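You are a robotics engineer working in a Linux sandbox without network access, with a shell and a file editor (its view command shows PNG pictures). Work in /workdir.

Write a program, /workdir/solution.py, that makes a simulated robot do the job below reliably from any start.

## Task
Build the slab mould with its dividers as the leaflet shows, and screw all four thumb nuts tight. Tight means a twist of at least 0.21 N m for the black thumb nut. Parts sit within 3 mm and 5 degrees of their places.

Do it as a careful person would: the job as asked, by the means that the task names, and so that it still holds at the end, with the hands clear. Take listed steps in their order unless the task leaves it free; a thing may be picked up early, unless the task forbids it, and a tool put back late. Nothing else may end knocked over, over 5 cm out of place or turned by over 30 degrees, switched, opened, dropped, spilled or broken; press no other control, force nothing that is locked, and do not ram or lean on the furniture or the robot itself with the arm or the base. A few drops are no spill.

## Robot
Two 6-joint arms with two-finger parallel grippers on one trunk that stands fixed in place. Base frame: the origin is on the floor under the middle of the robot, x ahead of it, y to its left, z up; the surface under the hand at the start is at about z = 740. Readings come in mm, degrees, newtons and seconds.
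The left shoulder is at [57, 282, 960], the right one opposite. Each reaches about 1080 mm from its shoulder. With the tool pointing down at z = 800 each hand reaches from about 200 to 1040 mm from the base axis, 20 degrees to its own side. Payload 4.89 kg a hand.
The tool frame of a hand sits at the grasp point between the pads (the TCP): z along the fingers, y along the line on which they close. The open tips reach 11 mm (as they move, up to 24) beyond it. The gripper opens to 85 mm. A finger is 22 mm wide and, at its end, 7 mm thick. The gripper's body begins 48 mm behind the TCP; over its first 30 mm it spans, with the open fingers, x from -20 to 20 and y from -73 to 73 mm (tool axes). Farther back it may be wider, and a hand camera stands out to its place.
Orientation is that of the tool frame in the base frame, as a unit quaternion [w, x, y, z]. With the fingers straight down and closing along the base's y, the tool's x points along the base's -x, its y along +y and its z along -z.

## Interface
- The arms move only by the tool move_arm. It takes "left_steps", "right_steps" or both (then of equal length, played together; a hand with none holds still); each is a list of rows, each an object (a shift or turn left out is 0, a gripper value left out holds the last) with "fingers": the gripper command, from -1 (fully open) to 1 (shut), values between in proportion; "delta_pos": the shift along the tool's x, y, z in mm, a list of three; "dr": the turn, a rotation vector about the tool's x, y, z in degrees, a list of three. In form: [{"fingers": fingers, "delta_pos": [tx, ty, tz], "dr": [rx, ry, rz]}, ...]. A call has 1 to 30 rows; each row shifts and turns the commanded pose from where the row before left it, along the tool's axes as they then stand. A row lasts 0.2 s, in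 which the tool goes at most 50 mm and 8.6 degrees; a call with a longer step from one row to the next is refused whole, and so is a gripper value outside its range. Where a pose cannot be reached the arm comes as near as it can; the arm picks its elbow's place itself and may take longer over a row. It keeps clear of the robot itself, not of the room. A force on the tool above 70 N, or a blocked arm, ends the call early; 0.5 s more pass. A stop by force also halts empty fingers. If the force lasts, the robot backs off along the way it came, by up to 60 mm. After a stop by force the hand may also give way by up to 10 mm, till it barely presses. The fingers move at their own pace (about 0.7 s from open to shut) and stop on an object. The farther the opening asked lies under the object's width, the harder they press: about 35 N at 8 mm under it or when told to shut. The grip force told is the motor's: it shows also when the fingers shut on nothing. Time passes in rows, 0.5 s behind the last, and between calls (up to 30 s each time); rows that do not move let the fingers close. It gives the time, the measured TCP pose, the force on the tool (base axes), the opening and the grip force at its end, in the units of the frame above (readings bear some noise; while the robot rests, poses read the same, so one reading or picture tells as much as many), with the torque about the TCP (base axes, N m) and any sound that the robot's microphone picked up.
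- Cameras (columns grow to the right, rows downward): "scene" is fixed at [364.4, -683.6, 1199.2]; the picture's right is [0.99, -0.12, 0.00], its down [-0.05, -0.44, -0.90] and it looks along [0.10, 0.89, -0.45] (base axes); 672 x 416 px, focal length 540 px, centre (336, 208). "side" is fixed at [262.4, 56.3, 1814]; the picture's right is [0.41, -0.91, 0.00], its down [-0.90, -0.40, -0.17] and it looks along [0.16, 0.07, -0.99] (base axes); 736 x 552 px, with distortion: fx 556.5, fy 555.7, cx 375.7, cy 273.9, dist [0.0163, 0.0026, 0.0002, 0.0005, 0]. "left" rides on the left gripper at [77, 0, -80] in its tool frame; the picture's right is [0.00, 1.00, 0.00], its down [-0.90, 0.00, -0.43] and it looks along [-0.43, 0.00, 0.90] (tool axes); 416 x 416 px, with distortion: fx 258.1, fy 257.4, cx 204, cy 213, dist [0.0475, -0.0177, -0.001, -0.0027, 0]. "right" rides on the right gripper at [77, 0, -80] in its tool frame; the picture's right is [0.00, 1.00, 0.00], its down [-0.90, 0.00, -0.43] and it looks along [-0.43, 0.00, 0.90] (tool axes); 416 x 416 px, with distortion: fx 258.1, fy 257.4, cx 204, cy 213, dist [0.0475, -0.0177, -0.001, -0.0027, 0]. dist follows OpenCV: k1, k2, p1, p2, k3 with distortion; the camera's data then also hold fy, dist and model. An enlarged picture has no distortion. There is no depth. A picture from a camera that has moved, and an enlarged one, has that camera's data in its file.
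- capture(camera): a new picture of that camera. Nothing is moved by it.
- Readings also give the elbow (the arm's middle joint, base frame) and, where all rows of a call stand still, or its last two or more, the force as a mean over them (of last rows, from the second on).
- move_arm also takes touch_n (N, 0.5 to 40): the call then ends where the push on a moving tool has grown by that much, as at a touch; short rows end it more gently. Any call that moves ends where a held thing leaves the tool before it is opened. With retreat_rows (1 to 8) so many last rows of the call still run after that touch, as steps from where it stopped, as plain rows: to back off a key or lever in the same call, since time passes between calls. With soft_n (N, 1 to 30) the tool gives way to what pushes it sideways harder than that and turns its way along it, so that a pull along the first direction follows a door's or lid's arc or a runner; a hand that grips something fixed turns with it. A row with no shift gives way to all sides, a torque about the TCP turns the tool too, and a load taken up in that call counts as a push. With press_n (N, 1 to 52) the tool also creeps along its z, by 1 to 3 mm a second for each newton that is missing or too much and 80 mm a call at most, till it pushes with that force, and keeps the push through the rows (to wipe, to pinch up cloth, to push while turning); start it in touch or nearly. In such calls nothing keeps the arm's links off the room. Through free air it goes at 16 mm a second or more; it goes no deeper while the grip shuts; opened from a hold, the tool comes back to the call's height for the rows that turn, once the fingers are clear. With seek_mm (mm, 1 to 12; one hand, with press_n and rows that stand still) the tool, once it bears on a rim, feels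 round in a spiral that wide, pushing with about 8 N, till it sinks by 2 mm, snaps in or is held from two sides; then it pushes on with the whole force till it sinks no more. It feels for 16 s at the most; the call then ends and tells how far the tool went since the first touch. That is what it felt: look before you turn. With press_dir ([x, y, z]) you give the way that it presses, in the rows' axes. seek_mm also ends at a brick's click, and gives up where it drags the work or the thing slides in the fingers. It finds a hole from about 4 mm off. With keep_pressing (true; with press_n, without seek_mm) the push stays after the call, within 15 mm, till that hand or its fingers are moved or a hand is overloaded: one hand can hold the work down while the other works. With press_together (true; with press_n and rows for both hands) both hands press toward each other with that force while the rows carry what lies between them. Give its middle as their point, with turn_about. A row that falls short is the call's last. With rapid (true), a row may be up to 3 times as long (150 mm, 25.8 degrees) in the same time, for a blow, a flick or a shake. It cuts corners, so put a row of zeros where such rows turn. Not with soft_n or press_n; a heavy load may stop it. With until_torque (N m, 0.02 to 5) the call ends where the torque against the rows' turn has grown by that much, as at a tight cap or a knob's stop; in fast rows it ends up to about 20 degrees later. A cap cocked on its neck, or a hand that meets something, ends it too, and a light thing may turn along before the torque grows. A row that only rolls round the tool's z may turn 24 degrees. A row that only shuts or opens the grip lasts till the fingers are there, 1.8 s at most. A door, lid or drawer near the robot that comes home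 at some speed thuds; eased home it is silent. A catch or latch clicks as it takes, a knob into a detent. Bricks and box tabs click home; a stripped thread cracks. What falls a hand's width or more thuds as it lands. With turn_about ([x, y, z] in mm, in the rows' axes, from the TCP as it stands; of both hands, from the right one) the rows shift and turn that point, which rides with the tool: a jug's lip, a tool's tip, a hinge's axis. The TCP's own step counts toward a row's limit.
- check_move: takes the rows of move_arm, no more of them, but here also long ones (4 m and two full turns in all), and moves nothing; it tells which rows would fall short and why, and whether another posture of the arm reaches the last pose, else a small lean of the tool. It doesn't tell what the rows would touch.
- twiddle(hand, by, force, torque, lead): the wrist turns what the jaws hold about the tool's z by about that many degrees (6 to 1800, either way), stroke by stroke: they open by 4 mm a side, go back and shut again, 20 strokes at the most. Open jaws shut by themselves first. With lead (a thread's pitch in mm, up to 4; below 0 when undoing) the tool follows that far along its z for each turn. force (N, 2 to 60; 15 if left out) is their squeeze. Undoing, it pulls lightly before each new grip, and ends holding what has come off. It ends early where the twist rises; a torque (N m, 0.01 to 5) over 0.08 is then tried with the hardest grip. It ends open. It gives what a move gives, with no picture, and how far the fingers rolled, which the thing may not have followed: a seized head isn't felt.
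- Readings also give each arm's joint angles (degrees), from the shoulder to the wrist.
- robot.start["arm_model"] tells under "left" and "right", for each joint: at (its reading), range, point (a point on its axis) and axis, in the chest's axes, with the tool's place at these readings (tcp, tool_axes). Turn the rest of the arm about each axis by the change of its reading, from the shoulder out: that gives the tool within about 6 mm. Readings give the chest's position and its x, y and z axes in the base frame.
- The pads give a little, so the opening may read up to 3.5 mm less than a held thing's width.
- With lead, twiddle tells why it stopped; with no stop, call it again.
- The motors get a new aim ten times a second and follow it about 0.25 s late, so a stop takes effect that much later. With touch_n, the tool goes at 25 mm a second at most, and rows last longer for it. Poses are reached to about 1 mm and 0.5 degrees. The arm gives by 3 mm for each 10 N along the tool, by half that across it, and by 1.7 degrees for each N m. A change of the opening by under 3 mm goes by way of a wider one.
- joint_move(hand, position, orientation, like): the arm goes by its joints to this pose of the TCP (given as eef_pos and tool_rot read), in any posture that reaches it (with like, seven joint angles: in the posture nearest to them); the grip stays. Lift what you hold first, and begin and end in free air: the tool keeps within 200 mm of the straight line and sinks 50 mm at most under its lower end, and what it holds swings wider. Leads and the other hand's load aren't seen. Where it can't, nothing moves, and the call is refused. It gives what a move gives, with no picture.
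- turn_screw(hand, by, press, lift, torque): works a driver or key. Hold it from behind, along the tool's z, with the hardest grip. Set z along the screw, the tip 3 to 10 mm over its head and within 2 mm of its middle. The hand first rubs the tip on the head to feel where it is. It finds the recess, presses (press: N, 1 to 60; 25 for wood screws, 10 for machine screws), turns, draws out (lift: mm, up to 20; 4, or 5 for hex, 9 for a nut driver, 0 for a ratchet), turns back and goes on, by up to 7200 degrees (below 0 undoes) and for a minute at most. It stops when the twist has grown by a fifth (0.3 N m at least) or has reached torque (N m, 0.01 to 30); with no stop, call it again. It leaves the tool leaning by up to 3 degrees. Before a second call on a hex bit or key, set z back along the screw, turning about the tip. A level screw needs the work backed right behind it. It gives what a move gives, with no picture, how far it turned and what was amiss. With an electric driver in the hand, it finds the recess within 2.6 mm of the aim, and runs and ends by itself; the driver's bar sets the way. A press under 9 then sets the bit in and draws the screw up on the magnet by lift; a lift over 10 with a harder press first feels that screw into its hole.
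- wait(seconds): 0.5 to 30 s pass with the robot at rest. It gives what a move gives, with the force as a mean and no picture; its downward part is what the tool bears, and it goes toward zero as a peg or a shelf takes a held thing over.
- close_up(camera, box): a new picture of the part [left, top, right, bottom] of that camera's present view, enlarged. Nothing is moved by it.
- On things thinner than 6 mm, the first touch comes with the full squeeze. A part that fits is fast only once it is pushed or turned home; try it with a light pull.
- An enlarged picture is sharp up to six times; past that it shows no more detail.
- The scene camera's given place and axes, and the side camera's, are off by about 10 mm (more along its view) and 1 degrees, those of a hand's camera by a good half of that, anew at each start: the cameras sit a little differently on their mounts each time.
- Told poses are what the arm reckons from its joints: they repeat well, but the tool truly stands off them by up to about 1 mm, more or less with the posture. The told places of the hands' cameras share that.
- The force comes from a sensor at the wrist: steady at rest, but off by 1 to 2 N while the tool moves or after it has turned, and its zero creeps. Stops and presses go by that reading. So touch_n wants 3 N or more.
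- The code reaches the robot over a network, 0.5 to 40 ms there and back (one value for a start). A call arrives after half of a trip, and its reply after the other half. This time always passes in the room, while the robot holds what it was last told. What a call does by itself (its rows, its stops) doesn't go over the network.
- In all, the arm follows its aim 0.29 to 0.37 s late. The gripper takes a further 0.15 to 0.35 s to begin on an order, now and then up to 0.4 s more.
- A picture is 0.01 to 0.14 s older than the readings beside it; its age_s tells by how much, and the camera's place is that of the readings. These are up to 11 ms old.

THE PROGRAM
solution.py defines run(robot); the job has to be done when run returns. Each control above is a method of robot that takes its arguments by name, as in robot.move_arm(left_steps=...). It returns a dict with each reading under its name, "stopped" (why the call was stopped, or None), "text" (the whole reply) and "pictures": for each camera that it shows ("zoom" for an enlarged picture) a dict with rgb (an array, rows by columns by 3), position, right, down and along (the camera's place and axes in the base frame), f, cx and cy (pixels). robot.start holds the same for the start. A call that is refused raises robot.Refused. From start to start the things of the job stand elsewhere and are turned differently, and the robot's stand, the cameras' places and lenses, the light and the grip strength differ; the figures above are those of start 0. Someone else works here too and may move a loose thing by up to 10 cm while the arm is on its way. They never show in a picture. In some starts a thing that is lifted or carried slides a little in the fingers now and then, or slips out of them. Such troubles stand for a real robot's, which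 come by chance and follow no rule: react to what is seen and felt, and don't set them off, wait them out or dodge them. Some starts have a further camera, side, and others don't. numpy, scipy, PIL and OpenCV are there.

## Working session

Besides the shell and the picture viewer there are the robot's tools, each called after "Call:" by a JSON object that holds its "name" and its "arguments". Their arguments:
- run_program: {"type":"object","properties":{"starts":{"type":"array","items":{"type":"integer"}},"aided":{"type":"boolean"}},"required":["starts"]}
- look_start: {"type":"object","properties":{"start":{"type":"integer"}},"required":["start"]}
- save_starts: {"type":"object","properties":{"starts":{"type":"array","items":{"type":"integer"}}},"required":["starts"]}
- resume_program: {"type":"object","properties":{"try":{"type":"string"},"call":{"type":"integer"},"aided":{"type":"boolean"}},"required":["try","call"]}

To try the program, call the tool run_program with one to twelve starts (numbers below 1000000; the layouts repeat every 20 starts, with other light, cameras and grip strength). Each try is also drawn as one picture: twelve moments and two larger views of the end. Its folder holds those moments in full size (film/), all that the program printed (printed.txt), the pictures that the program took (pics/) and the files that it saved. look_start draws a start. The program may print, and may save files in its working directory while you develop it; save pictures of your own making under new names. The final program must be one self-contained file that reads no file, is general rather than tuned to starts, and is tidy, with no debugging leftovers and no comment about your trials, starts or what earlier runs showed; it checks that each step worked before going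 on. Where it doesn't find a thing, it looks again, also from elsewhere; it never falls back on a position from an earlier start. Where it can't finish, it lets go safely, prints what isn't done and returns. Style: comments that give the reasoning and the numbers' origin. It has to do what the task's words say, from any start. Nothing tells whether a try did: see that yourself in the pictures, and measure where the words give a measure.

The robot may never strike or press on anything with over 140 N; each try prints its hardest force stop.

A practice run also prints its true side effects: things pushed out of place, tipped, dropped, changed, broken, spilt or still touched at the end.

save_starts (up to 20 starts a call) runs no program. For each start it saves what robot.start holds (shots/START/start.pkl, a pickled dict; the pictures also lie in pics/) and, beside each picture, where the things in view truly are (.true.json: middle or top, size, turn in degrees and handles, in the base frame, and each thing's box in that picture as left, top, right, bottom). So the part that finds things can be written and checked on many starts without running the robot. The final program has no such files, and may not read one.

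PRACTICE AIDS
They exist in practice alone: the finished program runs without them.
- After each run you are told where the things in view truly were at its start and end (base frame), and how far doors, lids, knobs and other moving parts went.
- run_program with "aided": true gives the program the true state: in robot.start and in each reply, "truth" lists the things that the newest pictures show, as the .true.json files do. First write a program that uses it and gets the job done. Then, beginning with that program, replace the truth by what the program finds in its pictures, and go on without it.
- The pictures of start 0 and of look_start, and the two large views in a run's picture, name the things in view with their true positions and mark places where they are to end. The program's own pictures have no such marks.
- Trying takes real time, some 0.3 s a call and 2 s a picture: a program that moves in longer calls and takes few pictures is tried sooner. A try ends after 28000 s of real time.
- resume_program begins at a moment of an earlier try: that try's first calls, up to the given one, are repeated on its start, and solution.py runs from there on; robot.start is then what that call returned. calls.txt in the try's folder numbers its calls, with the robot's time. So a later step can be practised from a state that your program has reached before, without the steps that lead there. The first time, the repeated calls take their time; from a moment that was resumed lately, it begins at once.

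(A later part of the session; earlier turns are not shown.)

```bash
cd /workdir && sed -n 1,380p src/f_job.py
```

```text
# ---------------------------------------------------------------------------- the job

def show(frame):  #DEV
    return "[%.2f %.2f %.2f | %.2f %.2f %.2f]" % (*frame[:3, 3], *angles(frame))  #DEV


def note(*words):  #DEV
    print(*words, flush=True)  #DEV


MAP_LOW, MAP_HIGH = (170.0, -680.0), (930.0, 840.0)     # the table as far as the arms reach
REACH = 870.0               # Hand.stretch up to which the arm still has room to move
CRAMPED = 280.0             # Hand.stretch under which a hand at the table meets the robot itself
SHOULDER_ROOM = 380.0       # Hand.stretch under which an arm's shoulder is in the other hand's way
# The leaflet's easel stands behind the base: its foot this far from the mould's middle, and
# reaching at most this far to either side. It leans back by 0.4 mm for each mm of height.
EASEL_FOOT, EASEL_SIDE, EASEL_LEAN = 127.0, 290.0, 0.4
EASEL_ROOM = 150.0          # what that leaves, with 30 mm to spare, at the height of a carried part
MOST_YAW = 125.0            # beyond that the hand's camera stands out toward the easel
# The room's walls stand 360 mm behind the mould and 785 mm to its left. The wrist is 80 mm
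# thick, and the left one stands out by 210 mm.
BACK_ROOM, LEFT_ROOM = 280.0, 570.0
# How high over the table a fallen part is looked for: it may lie on the base, the walls, the
# dividers or their rack. Its size in a plan is near enough within 14 mm of the right level.
FALLEN_LEVELS = (0.0, 20.0, 48.0, 76.0)
GIVERS_SHIFT = 55.0         # from a part's middle; that leaves 15 mm between the two grippers
SLIDE = 7.0                 # allowance for a part that has slid down a little in the fingers
# What the fingertips may read on a part that sits: the 3 mm asked for, less the up to 1.5 mm
# that the arm gives when it presses. Below that the part is missing.
SITS_FROM, SITS_TO = -4.0, 1.5
TIGHT = 0.3                 # N m: the 0.21 asked for, and twice the torque reading's scatter
WOUND_BACK = 85.0           # the hand's yaw on a stud, so that it has room to turn clockwise
FIRST_TURN = 150.0          # of a nut, before it is let go; the thread takes it within 30 degrees
ATTEMPTS = 9                # for one part


class Seat:
    """A place on the mould: the part's pose there, in the mould's frame, and what guides it in.

    A guide is (pose of a part that is there already, its kind, a point in that part's frame):
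    the middle of a groove or slot. A stud is (pose of its tip, None, its middle).
    """

    def __init__(self, name, kind, place, guides=(), ledges=()):
        self.name, self.kind, self.place, self.guides = name, kind, place, guides
        # How far over its seat the part may catch on something, from the highest down.
        self.ledges = [z - (place[2, 3] - kind.height) for z in ledges]

    def poses(self):
        """A part without grooves fits either way round."""
        return [self.place] if self.kind.grooved else [self.place, self.place @ pose(yaw=180)]


def leaflet():
    """The seats, in one list for each step of the leaflet."""
    def stud(x, y):
        return pose(x * STUD_X, y * STUD_Y, STUD_TOP), None, np.zeros(3)

    def guide(seat, point):
        local = apply(inv(seat.place), [*point, seat.place[2, 3]])
        return seat.place, seat.kind, local

    long_walls = [Seat(f"{name} long wall", LONG_WALL, pose(0, y * STUD_Y, WALL_TOP, 90 + 90 * y),
                       [stud(-1, y), stud(1, y)], [STUD_TOP, STUD_SHOULDER]) for y, name in ((-1, "far"), (1, "near"))]
    short_walls = [Seat(f"{name} short wall", SHORT_WALL, pose(x * SHORT_WALL_X, 0, WALL_TOP, 90 * x),
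                        [guide(wall, (x * SHORT_WALL_X, y * (STUD_Y - 7.5))) for wall, y in zip(long_walls, (-1, 1))],
                        [WALL_TOP]) for x, name in ((-1, "right"), (1, "left"))]
    long_dividers = [Seat(f"{name} long divider", LONG_DIVIDER, pose(0, y * LONG_DIVIDER_Y, DIVIDER_TOP),
                          [guide(wall, (x * (SHORT_WALL_X - 5.5), y * LONG_DIVIDER_Y))
                           for wall, x in zip(short_walls, (-1, 1))],
                          [WALL_TOP]) for y, name in ((-1, "far"), (1, "near"))]
    # Chamfers guide the short dividers on all sides, so the studs place them well enough.
    near_studs = [stud(-1, 1), stud(1, 1)]
    short_dividers = [Seat(f"short divider {k + 1}", SHORT_DIVIDER, pose(x, 0, DIVIDER_TOP, 90),
                           near_studs, [DIVIDER_TOP, WALL_TOP, DIVIDER_TOP / 2])
                      for k, x in enumerate(SHORT_DIVIDER_X)]
    batten_top = WALL_TOP + BATTEN.height
    battens = [Seat(f"{name} batten", BATTEN, pose(x * STUD_X, 0, batten_top, 90),
                    near_studs, [STUD_TOP, STUD_SHOULDER]) for x, name in ((-1, "right"), (1, "left"))]
    # The nuts go on from left to right, so that each arm can take those on its own side.
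    nuts = [[Seat(f"{depth} {side} thumb nut", NUT, pose(x * STUD_X, y * STUD_Y, batten_top + NUT.height),
                  [stud(x, y)], [STUD_TOP])]
            for x, side in ((1, "left"), (-1, "right")) for y, depth in ((-1, "far"), (1, "near"))]
    return [long_walls, short_walls, long_dividers, short_dividers, battens, *nuts]


def stopovers(kind):
    """Where a part can be stood on the mould, within reach of both hands and a quarter turn from its seats.

    Walls stand on the liner, battens on the dividers, nuts on the middle of a batten.
    """
    if kind.perch is None:
        return []
    spots = [(x * STUD_X, 0) for x in (-1, 1)] if kind is NUT else [(0, yaw) for yaw in (0, 180)]
    return [Seat("stopover", kind, pose(x, 0, kind.perch + kind.height, yaw)) for x, yaw in spots]


class Held:
    """A part in a hand, or under it: its pose in the hand's frame, and where it came from."""

    def __init__(self, hand, kind, place, gripped=False):
        self.hand, self.kind, self.origin = hand, kind, place
        self.in_hand = inv(hand.pose) @ place
        if gripped:     # the flat pads centre the part and set it square
            yaw, pitch, _ = angles(self.in_hand)
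            yaw = yaw if kind is NUT else 180 * round(yaw / 180)
            self.in_hand = pose(self.in_hand[0, 3], 0, self.in_hand[2, 3], yaw, pitch)

    def sight(self, free, search):
        """The fit of the part's outline in a new picture, and its pose in the hand by that."""
        hand, outline = self.hand, self.kind.outline
        if self.kind is not NUT:
            # The camera sees the part from beside the fingers to a little behind itself. Of the
            # edges across the part, only those below the camera are taken.
            x = apply(self.in_hand, outline[:, :3])[:, 0] - hand.lens[0]
            seen = (x > -22) & (x < np.where(np.abs(outline[:, 4]) > 0.99, -hand.lens[0] - 16, 20))
            if self.kind.width < 10:
                # A sheet's side, seen at a glancing angle, can pass for its top: that edge is left out.
                seen &= outline[:, 4] * apply(inv(self.in_hand), hand.lens)[1] < self.kind.width / 2 + 0.3
            outline = outline[seen]
        view = hand.zoom(apply(hand.pose @ self.in_hand, outline[:, :3]), 8)
        frame = view.told @ inv(CAMERA_ON_HAND)     # a picture tells the hand's pose with more digits
        fit = Fit([view], frame @ self.in_hand, outline, self.kind, free, search)
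        note("  sight", show(inv(self.in_hand) @ inv(frame) @ fit.pose), f"{fit.along:.2f} {fit.across:.2f} g {getattr(fit, 'growth', 0):.2f}", "gap", hand.gap)  #DEV
        return fit, inv(frame) @ fit.pose

    def is_gripped(self):
        """Checks the grip by the opening and by eye, and takes the part's place between the pads from that."""
        if not self.kind.width - 3.5 < self.hand.gap < self.kind.width + 2:
            return False
        if self.kind in (NUT_BOSS_UP, NUT_ON_RIM):      # their outlines hold only from above
            return True
        fit, in_hand = self.sight(SHIFT, 3)
        self.in_hand[1, 3] = in_hand[1, 3]
        return fit.across > 0.5

    def feet(self):
        return apply(self.in_hand, [(x * self.kind.length / 2, 0, -self.kind.height) for x in (-1, 1)])

    def loaded_end(self, force, torque):
        """Which end bears a push from below: 1 or -1 along the hand's x, 0 for both."""
        lever = -1000 * torque[1] / max(force[2], 1.0) - self.in_hand[0, 3]
        return int(np.sign(lever)) if abs(lever) > self.kind.length / 4 else 0

    def search(self, aim, force, end):
        """Poses of the hand that move a caught end round in rings, while the other end stays.

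        A ring begins where a chamfer would push the part: along the sideways force.
        """
        middle = pose(self.in_hand[0, 3])
        first = math.atan2(force[1], force[0])
        for radius in (1.0, 1.8, 2.6):
            for turn in first + np.linspace(0, 2 * math.pi, 8, endpoint=False):
                x, y = radius * math.cos(turn), radius * math.sin(turn)
                swing = math.degrees(end * y / self.kind.length)
                yield aim @ middle @ pose(x, y / 2 if end else y, 0, swing) @ inv(middle)


class Job:
    def __init__(self, robot):
        self.robot = robot
        self.left, self.right = Hand(robot, "left"), Hand(robot, "right")
        self.active = None
        self.mould = None
        self.home = None        # the mould's middle where it was first seen; the room is reckoned from it
        self.overview = []
        self.guesses = {}       # for each kind, where loose parts were seen
        self.dropped = False    # whether a part has slipped out since the last one was fitted
        self.steps = leaflet()
        self.done = []

    @property
    def table(self):
        return 740.0 if self.mould is None else self.mould[2, 3] - LINER_OVER_TABLE

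    @property
    def clear(self):
        """The height of the TCP at which open fingers pass over all parts, nuts on the studs too."""
        return self.table + 145

    def open_seats(self):
        return [seat for step in self.steps for seat in step if seat not in self.done]

    # ------------------------------------------------------------------------ getting about

    def other(self, hand):
        return self.left if hand is self.right else self.right

    def parking(self, hand, upright=False):
        """Out at its own side; or folded upright, which turns the arm's shoulder away from the table."""
        if upright:
            return pose(260, 280 * hand.outward, 1360)
        y = min(520.0, (0.0 if self.home is None else self.home[1]) + LEFT_ROOM - 140) if hand is self.left else -520.0
        return pose(420, y, 1040, yaw_of(hand.aim) if hand.held else 0)

    def park(self, hand, upright=False):
        hand.travel(self.parking(hand, upright), over=950)

    def use(self, hand, spot=None):
        """Clears the other arm out of this hand's way, also to a spot; calibrates its camera at its first use."""
        other = self.other(hand)
        upright = spot is not None and other.stretch(spot) < SHOULDER_ROOM
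        if apart(other.aim, self.parking(other, upright)) > 5:
            if self.active is hand:
                self.park(hand)
            self.park(other, upright)
        self.active = hand
        if hand.liner_height is None:
            self.calibrate(hand)
        self.mould = at_height(self.mould, hand.liner_height)
        return hand

    def carry_height(self, held):
        """The TCP's height at which the part's foot passes 30 mm over the nuts on the studs."""
        return self.table + 130 + held.kind.height - held.in_hand[2, 3]

    def move(self, hand, goal, gap=None):
        """Takes a hand, and what it holds, over all parts to a pose, keeping in front of the easel."""
        over = self.carry_height(hand.held) if hand.held else self.clear
        ends = hand.held.feet() if hand.held else np.array([(0, y, 0) for y in (-50, 50)])
        limit = self.home[0] + EASEL_ROOM
        stops = []
        if abs(yaw_of(goal) - yaw_of(hand.aim)) > 25:
            x, y, z = hand.aim[:3, 3]
            x = min(x, limit - np.linalg.norm(ends[:, :2], axis=1).max())
            stops = [pose(x, y, z, yaw_of(end)) for end in (hand.aim, goal)]
        if abs(goal[1, 3] - hand.aim[1, 3]) > 60:
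            for end in [goal] if stops else [hand.aim, goal]:
                excess = apply(end, ends)[:, 0].max() - limit
                stops += [shifted(end, -excess)] if excess > 0 else []
        for stop in stops:
            hand.travel(at_height(stop, max(stop[2, 3], over)), over)
        hand.travel(goal, over, gap)

    def within_room(self, goal):
        """A viewing pose, drawn in as far as it takes to keep the hand off the easel and the walls."""
        x, y, z = goal[:3, 3] - (*self.home, self.table)
        excess = apply(goal, [0, 0, WRIST_HEIGHT])[0] - self.home[0] - BACK_ROOM
        if abs(y) < EASEL_SIDE + 80:
            excess = max(excess, x + 45 - EASEL_FOOT - EASEL_LEAN * z)
        return shifted(goal, -max(excess, 0), -max(y + 50 - LEFT_ROOM, 0))

    def can_take(self, hand, goal):
        return hand.stretch(goal) < REACH and abs(yaw_of(goal)) < MOST_YAW and hand.can_roll_to(goal)

    # ------------------------------------------------------------------------ looking round

    def look_down(self, hand, x, y):
        """A picture from 420 mm over the table, above the easel; it covers some 320 by 600 mm."""
        goal = hand.over((x, y, self.table), 420, pitch=12)
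        hand.travel(goal if self.home is None else self.within_room(goal), over=self.table + 210, gap=FULL_GAP)
        return hand.look()

    def find_mould(self, hand):
        """Finds the liner from high up, looking where it was last and then all over the table."""
        spots = [(540, 90), (420, -60), (420, 300), (660, 300), (660, -60)]
        if self.mould is not None:
            spots.insert(0, (self.mould[0, 3] + 10, self.mould[1, 3]))
        for x, y in spots:
            x = min(x, hand.axis[0] + math.sqrt(max(740 ** 2 - (y - hand.axis[1]) ** 2, 300 ** 2)))
            view = self.look_down(hand, x, y)
            guess = Plan([view], self.table + LINER_OVER_TABLE, MAP_LOW, MAP_HIGH, 2.0).liner()
            if guess is not None:
                fit = Fit([view], guess, LINER_OUTLINE, "liner", LEVEL, search=8, reach=5)
                note("mould", fit)  #DEV
                self.mould = fit.pose if fit.sure() else guess
                self.home = self.mould[:2, 3] if self.home is None else self.home
                return
        raise Trouble("the mould base is not to be seen")

    def calibrate(self, hand):
        """Finds how the hand's camera really sits, from views of the liner at many poses.

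        Heights tell the camera's lean, shifts its turn, yaws its place beside the fingers and
        pitches its place along them. The poses change little by little, so each view is foreseen well enough.
        """
        hand.mount = np.eye(4)
        self.find_mould(hand)
        turn = yaw_of(self.mould) - 90
        corners = [(x, y, 0) for x in (-107, 107) for y in (-78, 78)]
        sightings, unclear = [], 0
        for yaw, pitch, height, aside in ((0, 0, 400, 0), (0, 0, 220, 0), (0, -20, 240, 0), (30, 10, 260, 0),
                                          (80, 0, 230, 0), (80, 0, 380, 0), (0, 14, 300, -120), (0, 14, 300, 120),
                                          (-80, 0, 380, 0), (-80, 0, 230, 0)):
            ahead = height * math.tan(math.radians(14 - 0.9 * pitch))
            goal = hand.over(self.mould[:3, 3], height, turn + yaw, pitch, ahead, aside)
            excess = max(0.0, hand.stretch(goal) - 820)     # a stretched arm looks from nearer itself
            goal[:2, 3] -= excess * (goal[:2, 3] - hand.axis[:2]) / np.linalg.norm(goal[:2, 3] - hand.axis[:2])
            hand.travel(goal, over=self.clear)
            rough = Fit([hand.look()], self.mould, LINER_OUTLINE, "liner", LEVEL_AND_HEIGHT, search=12, reach=7)
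            views = [hand.zoom(apply(rough.pose, corner), 30) for corner in corners]
            fit = Fit(views, rough.pose, LINER_OUTLINE, "liner", range(6), reach=3)
            if not fit.sure(0.45):
                unclear += 1
                continue
            sightings += [(view.told, rows, apply(inv(view.camera), spots)) for view, rows, spots in fit.matches]
            hand.mount, self.mould, miss = solve_mount(sightings, hand.mount, self.mould)
        note("calib", show(hand.mount), show(self.mould), f"{miss:.3f}", unclear)  #DEV
        if unclear > 2 or miss > 0.5:
            raise Trouble(f"the {hand.side} camera's views of the liner do not agree")
        hand.liner_height = self.mould[2, 3]

    def survey(self):
        """Pictures of the whole table, in two rows, each hand taking its own side."""
        views = []
        for hand in (self.right, self.left) if self.active is self.right else (self.left, self.right):
            self.use(hand)
            near_y, far_y = self.home[1] + np.array((150, 400) if hand is self.left else (-160, -400))
            for x, y in ((650, near_y), (400, near_y), (400, far_y), (650, far_y)):
                views.append(self.look_down(hand, x, y))
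        self.overview, self.guesses = views, {}

    def perched(self, kind, points):
        """Whether points lie on the mould, clear of its seats, where a loose part may stand."""
        x, y, _ = np.moveaxis(np.abs(apply(inv(self.mould), points)), -1, 0)
        return (kind.perch is not None) & (np.abs(x - STUD_X * (kind is NUT)) < kind.length / 2 + 14) & (y < 70)

    def perch_level(self, kind):
        return self.mould[2, 3] + kind.perch + kind.height

    def at_rest(self, kind, place):
        """The pose, at the height at which a loose part's top is at that spot. A fallen one may lie at any."""
        if kind is not kind.upright:
            return place
        return at_height(place, self.perch_level(kind) if self.perched(kind, place[:3, 3]) else self.table + kind.rest)

    def loose_parts(self, plan, kind, allowed=True):
        """(score, pose) of the parts of a kind that a plan shows, other than those fitted; the best first."""
        # The table's rim is of the long walls' wood; other parts may lie over it.
        mask = plan.table(0 if kind.upright is LONG_WALL else 24)
        if kind is kind.upright and plan.z > self.table + kind.rest + 10:
            mask = self.perched(kind, plan.points)
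        elif kind is kind.upright:
            local = np.abs(apply(inv(self.mould), plan.points))
            mask &= (local[..., 0] > BASE_SIZE[0] / 2 + 4) | (local[..., 1] > BASE_SIZE[1] / 2 + 8)
        found = []
        for score, place in plan.find(kind, mask & allowed):
            behind, aside = place[:2, 3] - self.home
            on_easel = behind > EASEL_FOOT and abs(aside) < 170
            if behind < BACK_ROOM and abs(aside) < LEFT_ROOM + 30 and not on_easel:
                found.append((score, place))
        return found

    def guesses_for(self, kind):
        """Where the overview shows parts of a kind, in the order in which they are to be taken."""
        if kind in self.guesses:
            return self.guesses[kind]
        if kind is kind.upright:
            plan = Plan(self.overview, self.table + kind.rest, MAP_LOW, MAP_HIGH, 2.0)
            found = self.loose_parts(plan, kind, ~plan.leaflet())
            if kind.perch is not None:
                plan = Plan(self.overview, self.perch_level(kind), self.mould[:2, 3] - 220, self.mould[:2, 3] + 220, 2.0)
                found = sorted(found + self.loose_parts(plan, kind), key=lambda item: -item[0])
            places = [place for _, place in found]
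            count = sum(seat.kind is kind for seat in self.open_seats())
            # Nuts go from left to right; other parts from the outside in, which makes room for the next.
            likely = sorted(places[:count], key=lambda p: -p[1, 3] if kind is NUT else -apart(p, self.mould))
            places = likely + places[count:count + 1]
        else:
            plans = [Plan(self.overview, self.table + kind.rest + z, MAP_LOW, MAP_HIGH, 3.0) for z in FALLEN_LEVELS]
            found = [item for plan in plans for item in self.loose_parts(plan, kind) if item[0] > 0.4]
            places = []
            for _, place in sorted(found, key=lambda item: -item[0]):
                if len(places) < 3 and all(apart(place, better) > 60 for better in places):
                    places.append(place)
        note("guesses", kind.name, [(round(s, 2), *np.round(p[:3, 3]).tolist()) for s, p in found])  #DEV
        self.guesses[kind] = places
        return places

    def find_part(self, seats):
        """A hand, and the shape and exact pose of a loose part for these seats; that pose becomes the first guess.

        If no guess holds, all the table is looked at again, also for parts that have fallen over.
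        One that was dropped may lie in the way of others, so it comes first.
        """
        kind = seats[0].kind
        for again in (False, True):
            if again or not self.overview:
                self.survey()
            for shape in filter(None, (kind.fallen, kind) if self.dropped else (kind, kind.fallen if again else None)):
```

```bash
cd /workdir && sed -n 380,720p src/f_job.py
```

```text
            for shape in filter(None, (kind.fallen, kind) if self.dropped else (kind, kind.fallen if again else None)):
                guesses = self.guesses_for(shape)
                while guesses:
                    hand = self.use(self.choose_hand(guesses[0], seats), guesses[0])
                    if (seen := self.inspect(hand, shape, guesses[0])) is not None:
                        guesses[0] = seen[1]
                        return hand, *seen
                    guesses.pop(0)
        raise Trouble(f"no loose {kind.name} is to be seen")

    def viewpoint(self, hand, kind, guess):
        """A pose that the arm can take to see all of a part, at best from straight above; or None."""
        height = 210 if kind is NUT else 290 if kind is LONG_WALL or kind is not kind.upright else 250
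        along, lean = (0, 0) if kind is NUT else (wrap(yaw_of(guess), 180), 18)
        back, across = (along - math.copysign(turn, along) for turn in (180, 90))
        slant = 0.35 * height
        for yaw, pitch, ahead in ((along, lean, 0), (along, 0, slant), (back, lean, 0), (back, 0, slant),
                                  (across, 0, slant)):
            goal = self.within_room(hand.over(guess[:3, 3], height, yaw, pitch, ahead))
            if self.can_take(hand, goal) and hand.can_go(goal):
                return goal
        return None

    def inspect(self, hand, kind, guess):
        """Looks closely at a part. Its shape and exact pose, or None if none is thereabouts."""
        for _ in range(3):
            guess = self.at_rest(kind, guess)
            if (goal := self.viewpoint(hand, kind, guess)) is None:
                return None
            self.move(hand, goal, gap=FULL_GAP)
            views = [hand.look()]
            levels = [guess[2, 3]] if kind is kind.upright else self.table + kind.rest + np.array(FALLEN_LEVELS)
            plans = [Plan(views, z, guess[:2, 3] - 260, guess[:2, 3] + 260, 1.5) for z in levels]
            found = [(score - apart(place, guess) / 150, place)
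                     for plan in plans for score, place in self.loose_parts(plan, kind) if score > 0.35]
            if not found:
                return None
            place = self.at_rest(kind, max(found, key=lambda item: item[0])[1])
            note("inspect", kind.name, show(guess), "->", show(place), [round(s, 2) for s, _ in found])  #DEV
            if apart(place, guess) < 15 and (kind is NUT or abs(wrap(yaw_of(place) - yaw_of(guess), 180)) < 8):
                break
            guess = place
        if kind is NUT:
            return self.inspect_nut(hand, place)
        halves = [[(0, 0, 0), (x * kind.length / 2, 0, 0)] for x in (-1, 1)]
        views = [hand.zoom(apply(place, half), kind.width / 2 + 8) for half in halves]
        # Grooves and slots tell which way round a part is. A fallen part's height is known only roughly.
        turns = (0, 180) if kind.grooved or kind is not kind.upright else (0,)
        lifts, reach = ((0,), 1.5) if kind is kind.upright else ((-20, -10, 0, 10), 3.0)
        fits = [Fit(views, place @ pose(0, 0, lift, turn), kind.outline, kind, LEVEL_AND_HEIGHT, search=5, reach=reach)
                for turn in turns for lift in lifts]
        best = max(fits, key=lambda fit: fit.along + fit.across)
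        note("  fits", best, [(round(f.along, 2), round(f.across, 2), round(f.pose[2, 3])) for f in fits])  #DEV
        return (kind, self.at_rest(kind, best.pose)) if best.sure(0.7) else None

    def inspect_nut(self, hand, place):
        """How the nut lies that is under the camera, and its exact pose; None if it is no nut."""
        views = [hand.zoom(place[:3, 3], 25)]
        fit = Fit(views, place, NUT.outline, NUT, SHIFT, search=5)
        note("  nut", fit)  #DEV
        if fit.sure(0.7):
            boss = Fit(views, fit.pose, circle(0, 8.5), NUT, SHIFT)
            note("  boss", boss)  #DEV
            return NUT_BOSS_UP if boss.sure(0.5) else NUT, fit.pose
        top = raised(place, NUT_ON_RIM.height - NUT.height)
        fits = [Fit(views, top @ pose(yaw=turn), NUT_ON_RIM.outline, NUT, LEVEL, search=6) for turn in range(0, 360, 20)]
        best = max(fits, key=lambda fit: fit.along + fit.across)
        note("  rim", best, [round(f.along + f.across, 2) for f in fits])  #DEV
        return (NUT_ON_RIM, best.pose) if best.sure(0.6) else None

    # ------------------------------------------------------------------------ picking up

    def choose_hand(self, guess, seats):
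        """The hand that has to stretch least for a part and the nearest of its seats."""
        def stretch(hand):
            if hand.stretch(guess) < CRAMPED:
                return REACH
            return max(hand.stretch(guess), min(hand.stretch(self.mould @ seat.place) for seat in seats))

        # A change of hands takes time, so the one at work goes on while it has room to spare.
        if stretch(self.active) < REACH - 90:
            return self.active
        return min((self.left, self.right), key=stretch)

    def room(self, grip, gap):
        """How far the gripper, at a pose and opening, stays from the mould as it stands by now."""
        points = apply(inv(self.mould) @ grip, gripper_outline(gap))
        boxes = [(np.eye(4), BASE_SIZE)] + [(seat.place, (seat.kind.length, seat.kind.width)) for seat in self.done]
        boxes += [(pose(x * STUD_X, y * STUD_Y, STUD_TOP), (8, 8)) for x in (-1, 1) for y in (-1, 1)]
        room = math.inf
        for top, size in boxes:
            local = apply(inv(top), points)
            outside = np.maximum(np.abs(local[local[:, 2] < 1.5, :2]) - np.array(size) / 2, 0)
            room = np.linalg.norm(outside, axis=1).min(initial=room)
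        return room

    def ways(self, hand, kind, place, seats):
        """The ways to take a part to a seat, as (the hand's pose on the part, seat, the part's pose in it).

        The best come first: those that grip the middle, where the part's weight cannot turn it
        in the fingers, and that roll the wrist least. A part that is handed over has no place.
        """
        z = TIP_REACH - kind.grip_depth
        if kind is NUT:
            grips = [pose(0, 0, z, yaw) for yaw in (0, 45, -45, 60, -60, 90, -90)]
        else:
            # A short wall may stand so near the mould that its middle cannot be reached. These
            # shifts keep an end or a groove under the camera.
            shifts = (0, -11, -23, 35, 47) if kind is SHORT_WALL else (0,)
            grips = [pose(yaw=turn) @ pose(shift, 0, z) for shift in shifts for turn in (0, 180)]
        ways = []
        for grip, (order, seat) in itertools.product(grips, enumerate(seats)):
            # A nut goes on its stud with the hand wound back, whatever its grip.
            wound_back = pose(*apply(self.mould, seat.place[:3, 3]), WOUND_BACK - yaw_of(grip))
            for target in [inv(self.mould) @ wound_back] if kind is NUT else seat.poses():
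                ends = [end @ grip for end in (place, self.mould @ target) if end is not None]
                if all(self.can_take(hand, end) and self.room(end, kind.opening) > 3 for end in ends):
                    cost = 30 * abs(grip[0, 3]) + 100 * order + sum(abs(yaw_of(end)) for end in ends)
                    ways.append((cost, ends, (grip, seat, target)))
        return [way[1:] for way in sorted(ways, key=lambda way: way[0])]

    def choose_way(self, hand, kind, place, seats, skip=0):
        """The best way that the arm can really go, after passing over `skip` of them; or None."""
        ways = self.ways(hand, kind, place, seats)
        skip %= max(len(ways), 1)
        return next((way for ends, way in ways[skip:] + ways[:skip] if self.can_dip(hand, *ends)), None)

    def can_dip(self, hand, *goals):
        return hand.can_go(*[stop for goal in goals for stop in (raised(goal, 120), goal, raised(goal, 120))])

    def draw_aside(self, hand, place, by):
        """Slides a part along its own y, with the fingertips on its top."""
        note("== draw aside", by)  #DEV
        self.move(hand, pose(*place[:2, 3], self.clear, wrap(yaw_of(place) + 90, 180)), gap=40)
        hand.feel_down(place[2, 3] + TIP_REACH + 8, 5, touch=8)
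        if hand.feel_down(place[2, 3] + TIP_REACH - 8, 1.5) and hand.pose[2, 3] < place[2, 3] + TIP_REACH + 3:
            pressed = raised(hand.aim, -3)      # some 6 N
            hand.follow([pressed] + hand.line(pressed, shifted(pressed, *by * place[:2, 1]), speed=4))
        hand.go(raised(hand.aim, 20))

    def lookout(self, hand, kind, goal):
        """The pose just off a part from which the camera sees its landmark, if any, from straight above."""
        return goal @ pose(-kind.landmark - hand.lens[0] if kind.landmark else 0, 0, kind.grip_depth + 12)

    def come_down(self, hand, kind, goal):
        self.move(hand, at_height(goal, max(self.clear, goal[2, 3])), gap=kind.opening)
        if hand.feel(goal, 5, touch=8):
            raise Trouble(f"the hand met something on its way to the {kind.name}")
        hand.go(goal)

    def pick(self, hand, kind, place, grip):
        """Comes down to a part, makes sure that it is still there, and lifts it."""
        self.come_down(hand, kind, self.lookout(hand, kind, place @ grip))
        fit, _ = Held(hand, kind, place).sight(SHIFT if kind is NUT else LEVEL, 5)
        if not fit.sure() or kind is NUT and apart(fit.pose, place) > 2:
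            raise Trouble(f"the {kind.name} is no longer where it was seen")
        # A nut is now seen at a slant, less exactly than before.
        return self.lift(self.grasp(hand, kind, place if kind is NUT else fit.pose, grip))

    def grasp(self, hand, kind, place, grip):
        """Grips the part that is just before the fingers."""
        goal = place @ grip
        above = backed(goal, kind.grip_depth + 12)
        hand.go(above)
        hand.align(above, np.array([[-30, 0, -TIP_REACH], [30, 0, -TIP_REACH]]), 0.5)
        if kind.height < kind.grip_depth:
            # A sheet that lies flat: the tips feel for what it lies on, and leave room for their swing.
            if hand.feel(goal, 1.5, touch=4):
                hand.go(raised(hand.aim, 2.5))
        elif hand.feel(goal, 4, touch=6):
            raise Trouble(f"the fingers met something on their way to the {kind.name}")
        hand.open_to(0)
        held = Held(hand, kind, place, gripped=True)
        if not held.is_gripped():
            hand.open_to(kind.opening)
            hand.go(above)
            raise Trouble(f"the fingers missed the {kind.name}")
        note("  in hand", show(held.in_hand))  #DEV
        hand.held = held
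        return held

    def lift(self, held):
        """Slowly while the part may still rub on what it stands in, then up to the height for carrying."""
        hand = held.hand
        if not hand.follow(hand.line(hand.aim, raised(hand.aim, 24), 6, eased=False), still=0):
            raise Trouble(f"lifting the {held.kind.name} was stopped: {hand.reply['stopped']}")
        hand.go(at_height(hand.aim, self.carry_height(held)), speed=30)
        return held

    def release(self, held):
        hand = held.hand
        hand.open_to(held.kind.opening)
        hand.held = None
        hand.go(backed(hand.aim, held.kind.grip_depth + 10), speed=15)

    def set_down(self, held, place):
        """Stands the held part on a place, by feel, and lets go; gives its pose there."""
        hand = held.hand
        goal = place @ inv(held.in_hand)
        self.move(hand, at_height(goal, self.carry_height(held)))
        if not hand.feel(raised(goal, 30), 5, touch=6):
            hand.align(raised(goal, 30), held.feet(), 0.4)
        hand.feel_down(goal[2, 3] - 4, 2.0)
        standing = hand.pose @ held.in_hand
        self.release(held)
        return pose(*standing[:2, 3], place[2, 3], yaw_of(standing))

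    # ------------------------------------------------------------------------ fallen parts

    def bare_share(self, view, kind, place, x, side):
        """How much bare table or liner a view shows where a finger would come down beside a fallen part."""
        along, out = np.meshgrid(x + np.arange(-13, 14), side * (kind.width / 2 + np.arange(6, 18)))
        rgb = view.colours(apply(place, np.stack([along, out, np.full(out.shape, -kind.height)], axis=-1)))
        return float(np.mean(np.maximum(likeness(rgb, "table"), likeness(rgb, "shaded liner")) > 0.5))

    def choose_giver(self, hand, kind, place):
        """A hand and its grip across a fallen part that is under this hand's camera.

        If the fingers have no room beside the part, it is drawn aside instead, and None is given.
        """
        view = hand.look()
        bare = {(end, side): self.bare_share(view, kind, place, end * GIVERS_SHIFT, side)
                for end in (-1, 1) for side in (-1, 1)}
        note("  bare", bare)  #DEV
        on_top = place[2, 3] > self.table + WALL_TOP + 10      # of the mould or the rack
        for giver in (hand, self.other(hand)):
            # The edge that belongs on top has to face the other hand; with a wall either will do.
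            for end in (1, -1) if kind.upright.grooved else (-giver.outward,):
                grip = pose(yaw=90 - 90 * end) @ pose(GIVERS_SHIFT, 0, tip_reach(kind.opening) - kind.grip_depth)
                goal = place @ grip
                if ((on_top or min(bare[end, -1], bare[end, 1]) > 0.85) and giver.stretch(goal) < REACH
                        and giver.can_roll_to(goal, spare=3) and self.can_dip(self.use(giver, place), goal)):
                    return giver, grip
        left, right = (bare[-1, side] + bare[1, side] for side in (1, -1))
        self.draw_aside(self.use(hand, place), place, math.copysign(25, left - right))
        return None

    def hand_over(self, flat, grip):
        """The other hand takes a part that is held across its height, as it would take it if it stood."""
        giver, taker, kind = flat.hand, self.other(flat.hand), flat.kind.upright
        # The hands lean by 45 degrees, each to its own side, where both arms have room for that
        # and the taker sees the part against the table.
        spot = self.home[0] + 20, np.clip(giver.aim[1, 3], -200, 280), self.table + 210
        self.move(self.use(giver), pose(*spot, roll=45 * taker.outward))
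        top = pose(0, taker.outward * kind.height / 2, -kind.width / 2, roll=-90 * taker.outward)
        place = giver.pose @ pose(*flat.in_hand[:3, 3]) @ top @ pose(yaw=yaw_of(grip))
        lookout = self.lookout(taker, kind, place @ grip)
        taker.go(backed(lookout, 80), gap=kind.opening)
        taker.go(lookout, speed=20)
        fit, _ = Held(taker, kind, place).sight(LEVEL, 5)
        if fit.across < 0.5:
            raise Trouble(f"the {kind.name} is not to be seen in the other hand")
        # Where its end does not stand out, the giver's measure of its place along itself is kept.
        place = fit.pose if fit.along > 0.5 else fit.pose @ pose((inv(fit.pose) @ place)[0, 3])
        held = self.grasp(taker, kind, place, grip)
        held.origin = raised(flat.origin, kind.height - kind.width)
        self.release(flat)
        giver.go(backed(giver.aim, 60))
        self.use(taker)
        return held

    def pass_nut(self, held, kind, giving, taking):
        """The other hand takes a nut by its knob, one finger going between this hand's two."""
        giver, taker = held.hand, self.other(held.hand)
        self.move(self.use(giver), giving)
        taker.go(backed(taking, 80), gap=kind.opening)
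        taker.go(backed(taking, 30), speed=20)
        taken = self.grasp(taker, kind, taking @ pose(z=kind.grip_depth - TIP_REACH), pose(z=TIP_REACH - kind.grip_depth))
        taken.origin = at_height(held.origin, self.table + kind.rest)
        self.release(held)
        giver.go(backed(giver.aim, 60))
        self.use(taker)
        return taken

    def turn_nut(self, held):
        """Hands a tumbled nut over, a quarter turn each time, till a hand holds it boss down.

        One hand grips along its axis and one across; they lean by 45 degrees, each to its own side.
        """
        side = held.hand.outward * (1 if held.kind is NUT_BOSS_UP else -1)     # of the one that grips along it
        knob = pose(self.home[0] + 20, np.clip(held.hand.aim[1, 3], -200, 280), self.table + 210)
        along = knob @ pose(roll=-45 * side) @ pose(z=18.5)     # the knob's middle lies that far before the TCP
        across = knob @ pose(roll=45 * side) @ pose(z=16.5, yaw=90 * side)
        if held.kind is NUT_BOSS_UP:
            held = self.pass_nut(held, NUT_ON_RIM, along, across @ pose(yaw=180))
        return self.pass_nut(held, NUT, across @ pose(yaw=yaw_of(held.in_hand)), along)

    # ------------------------------------------------------------------------ fitting in

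    def sight_guides(self, hand, seat, yaw, search):
        """Corrects the mould's pose by a seat's guides, as a hand at the yaw for that seat sees them.

        False if one of them is not within `search` mm of where it should be.
        """
        expected, seen = [], []
        for frame, kind, point in seat.guides:
            frame = self.mould @ frame
            spot = apply(frame, point)
            height = self.clear + hand.lens[2] - spot[2]
            # As nearly from above as the arm's reach and the easel allow.
            for ahead in np.arange(10, 0.6 * height, 5):
                goal = hand.over(spot, height, yaw, 0, ahead)
                if hand.stretch(goal) < REACH and apart(self.within_room(goal), goal) == 0:
                    break
            self.move(hand, goal, gap=seat.kind.opening)
            view = hand.zoom(spot, 20 + search)
            if kind is None:
                found = find_stud(view, frame, search)
            else:
                fit = Fit([view], frame, near(kind.outline, point, 22), kind, SHIFT, search)
                note("  guide", fit)  #DEV
                found = apply(fit.pose, point) if fit.sure(0.4) else None
            if found is None:
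                return False
            note("  guide off", np.round((found - spot) @ goal[:3, :3], 2))  #DEV
            expected.append(spot)
            seen.append(found)
        expected, seen = np.array(expected), np.array(seen)
        turn = 0.0
        if len(seen) == 2:
            (ex, ey, _), (sx, sy, _) = expected[1] - expected[0], seen[1] - seen[0]
            turn = wrap(math.degrees(math.atan2(sy, sx) - math.atan2(ey, ex)))
            note("  span", round(math.hypot(sx, sy) - math.hypot(ex, ey), 2), "turn", round(turn, 2))  #DEV
            if abs(math.hypot(sx, sy) - math.hypot(ex, ey)) > 3:    # more than the parts' play
                return False
        self.mould = pose(*seen.mean(axis=0), turn) @ pose(*-expected.mean(axis=0)) @ self.mould
        return True

    def locate_seat(self, hand, grip, seat, target):
        """Measures where the seat is, while the hand is still empty and hides nothing of it."""
        if not self.sight_guides(hand, seat, yaw_of(self.mould @ target @ grip), 5.5):
            before = self.mould     # someone may have moved the mould
            self.find_mould(hand)
            moved = apart(before, self.mould) > 15 or abs(wrap(yaw_of(before) - yaw_of(self.mould))) > 5
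            note("  refound", moved, show(inv(before) @ self.mould))  #DEV
            self.mould = self.mould if moved else before
            # If it has not been moved, feeling for the seat will do even without its guides.
            if not self.sight_guides(hand, seat, yaw_of(self.mould @ target @ grip), 15) and moved:
                raise Trouble(f"the seat of the {seat.name} is not to be seen")

    def line_up(self, held, seat, goal):
```

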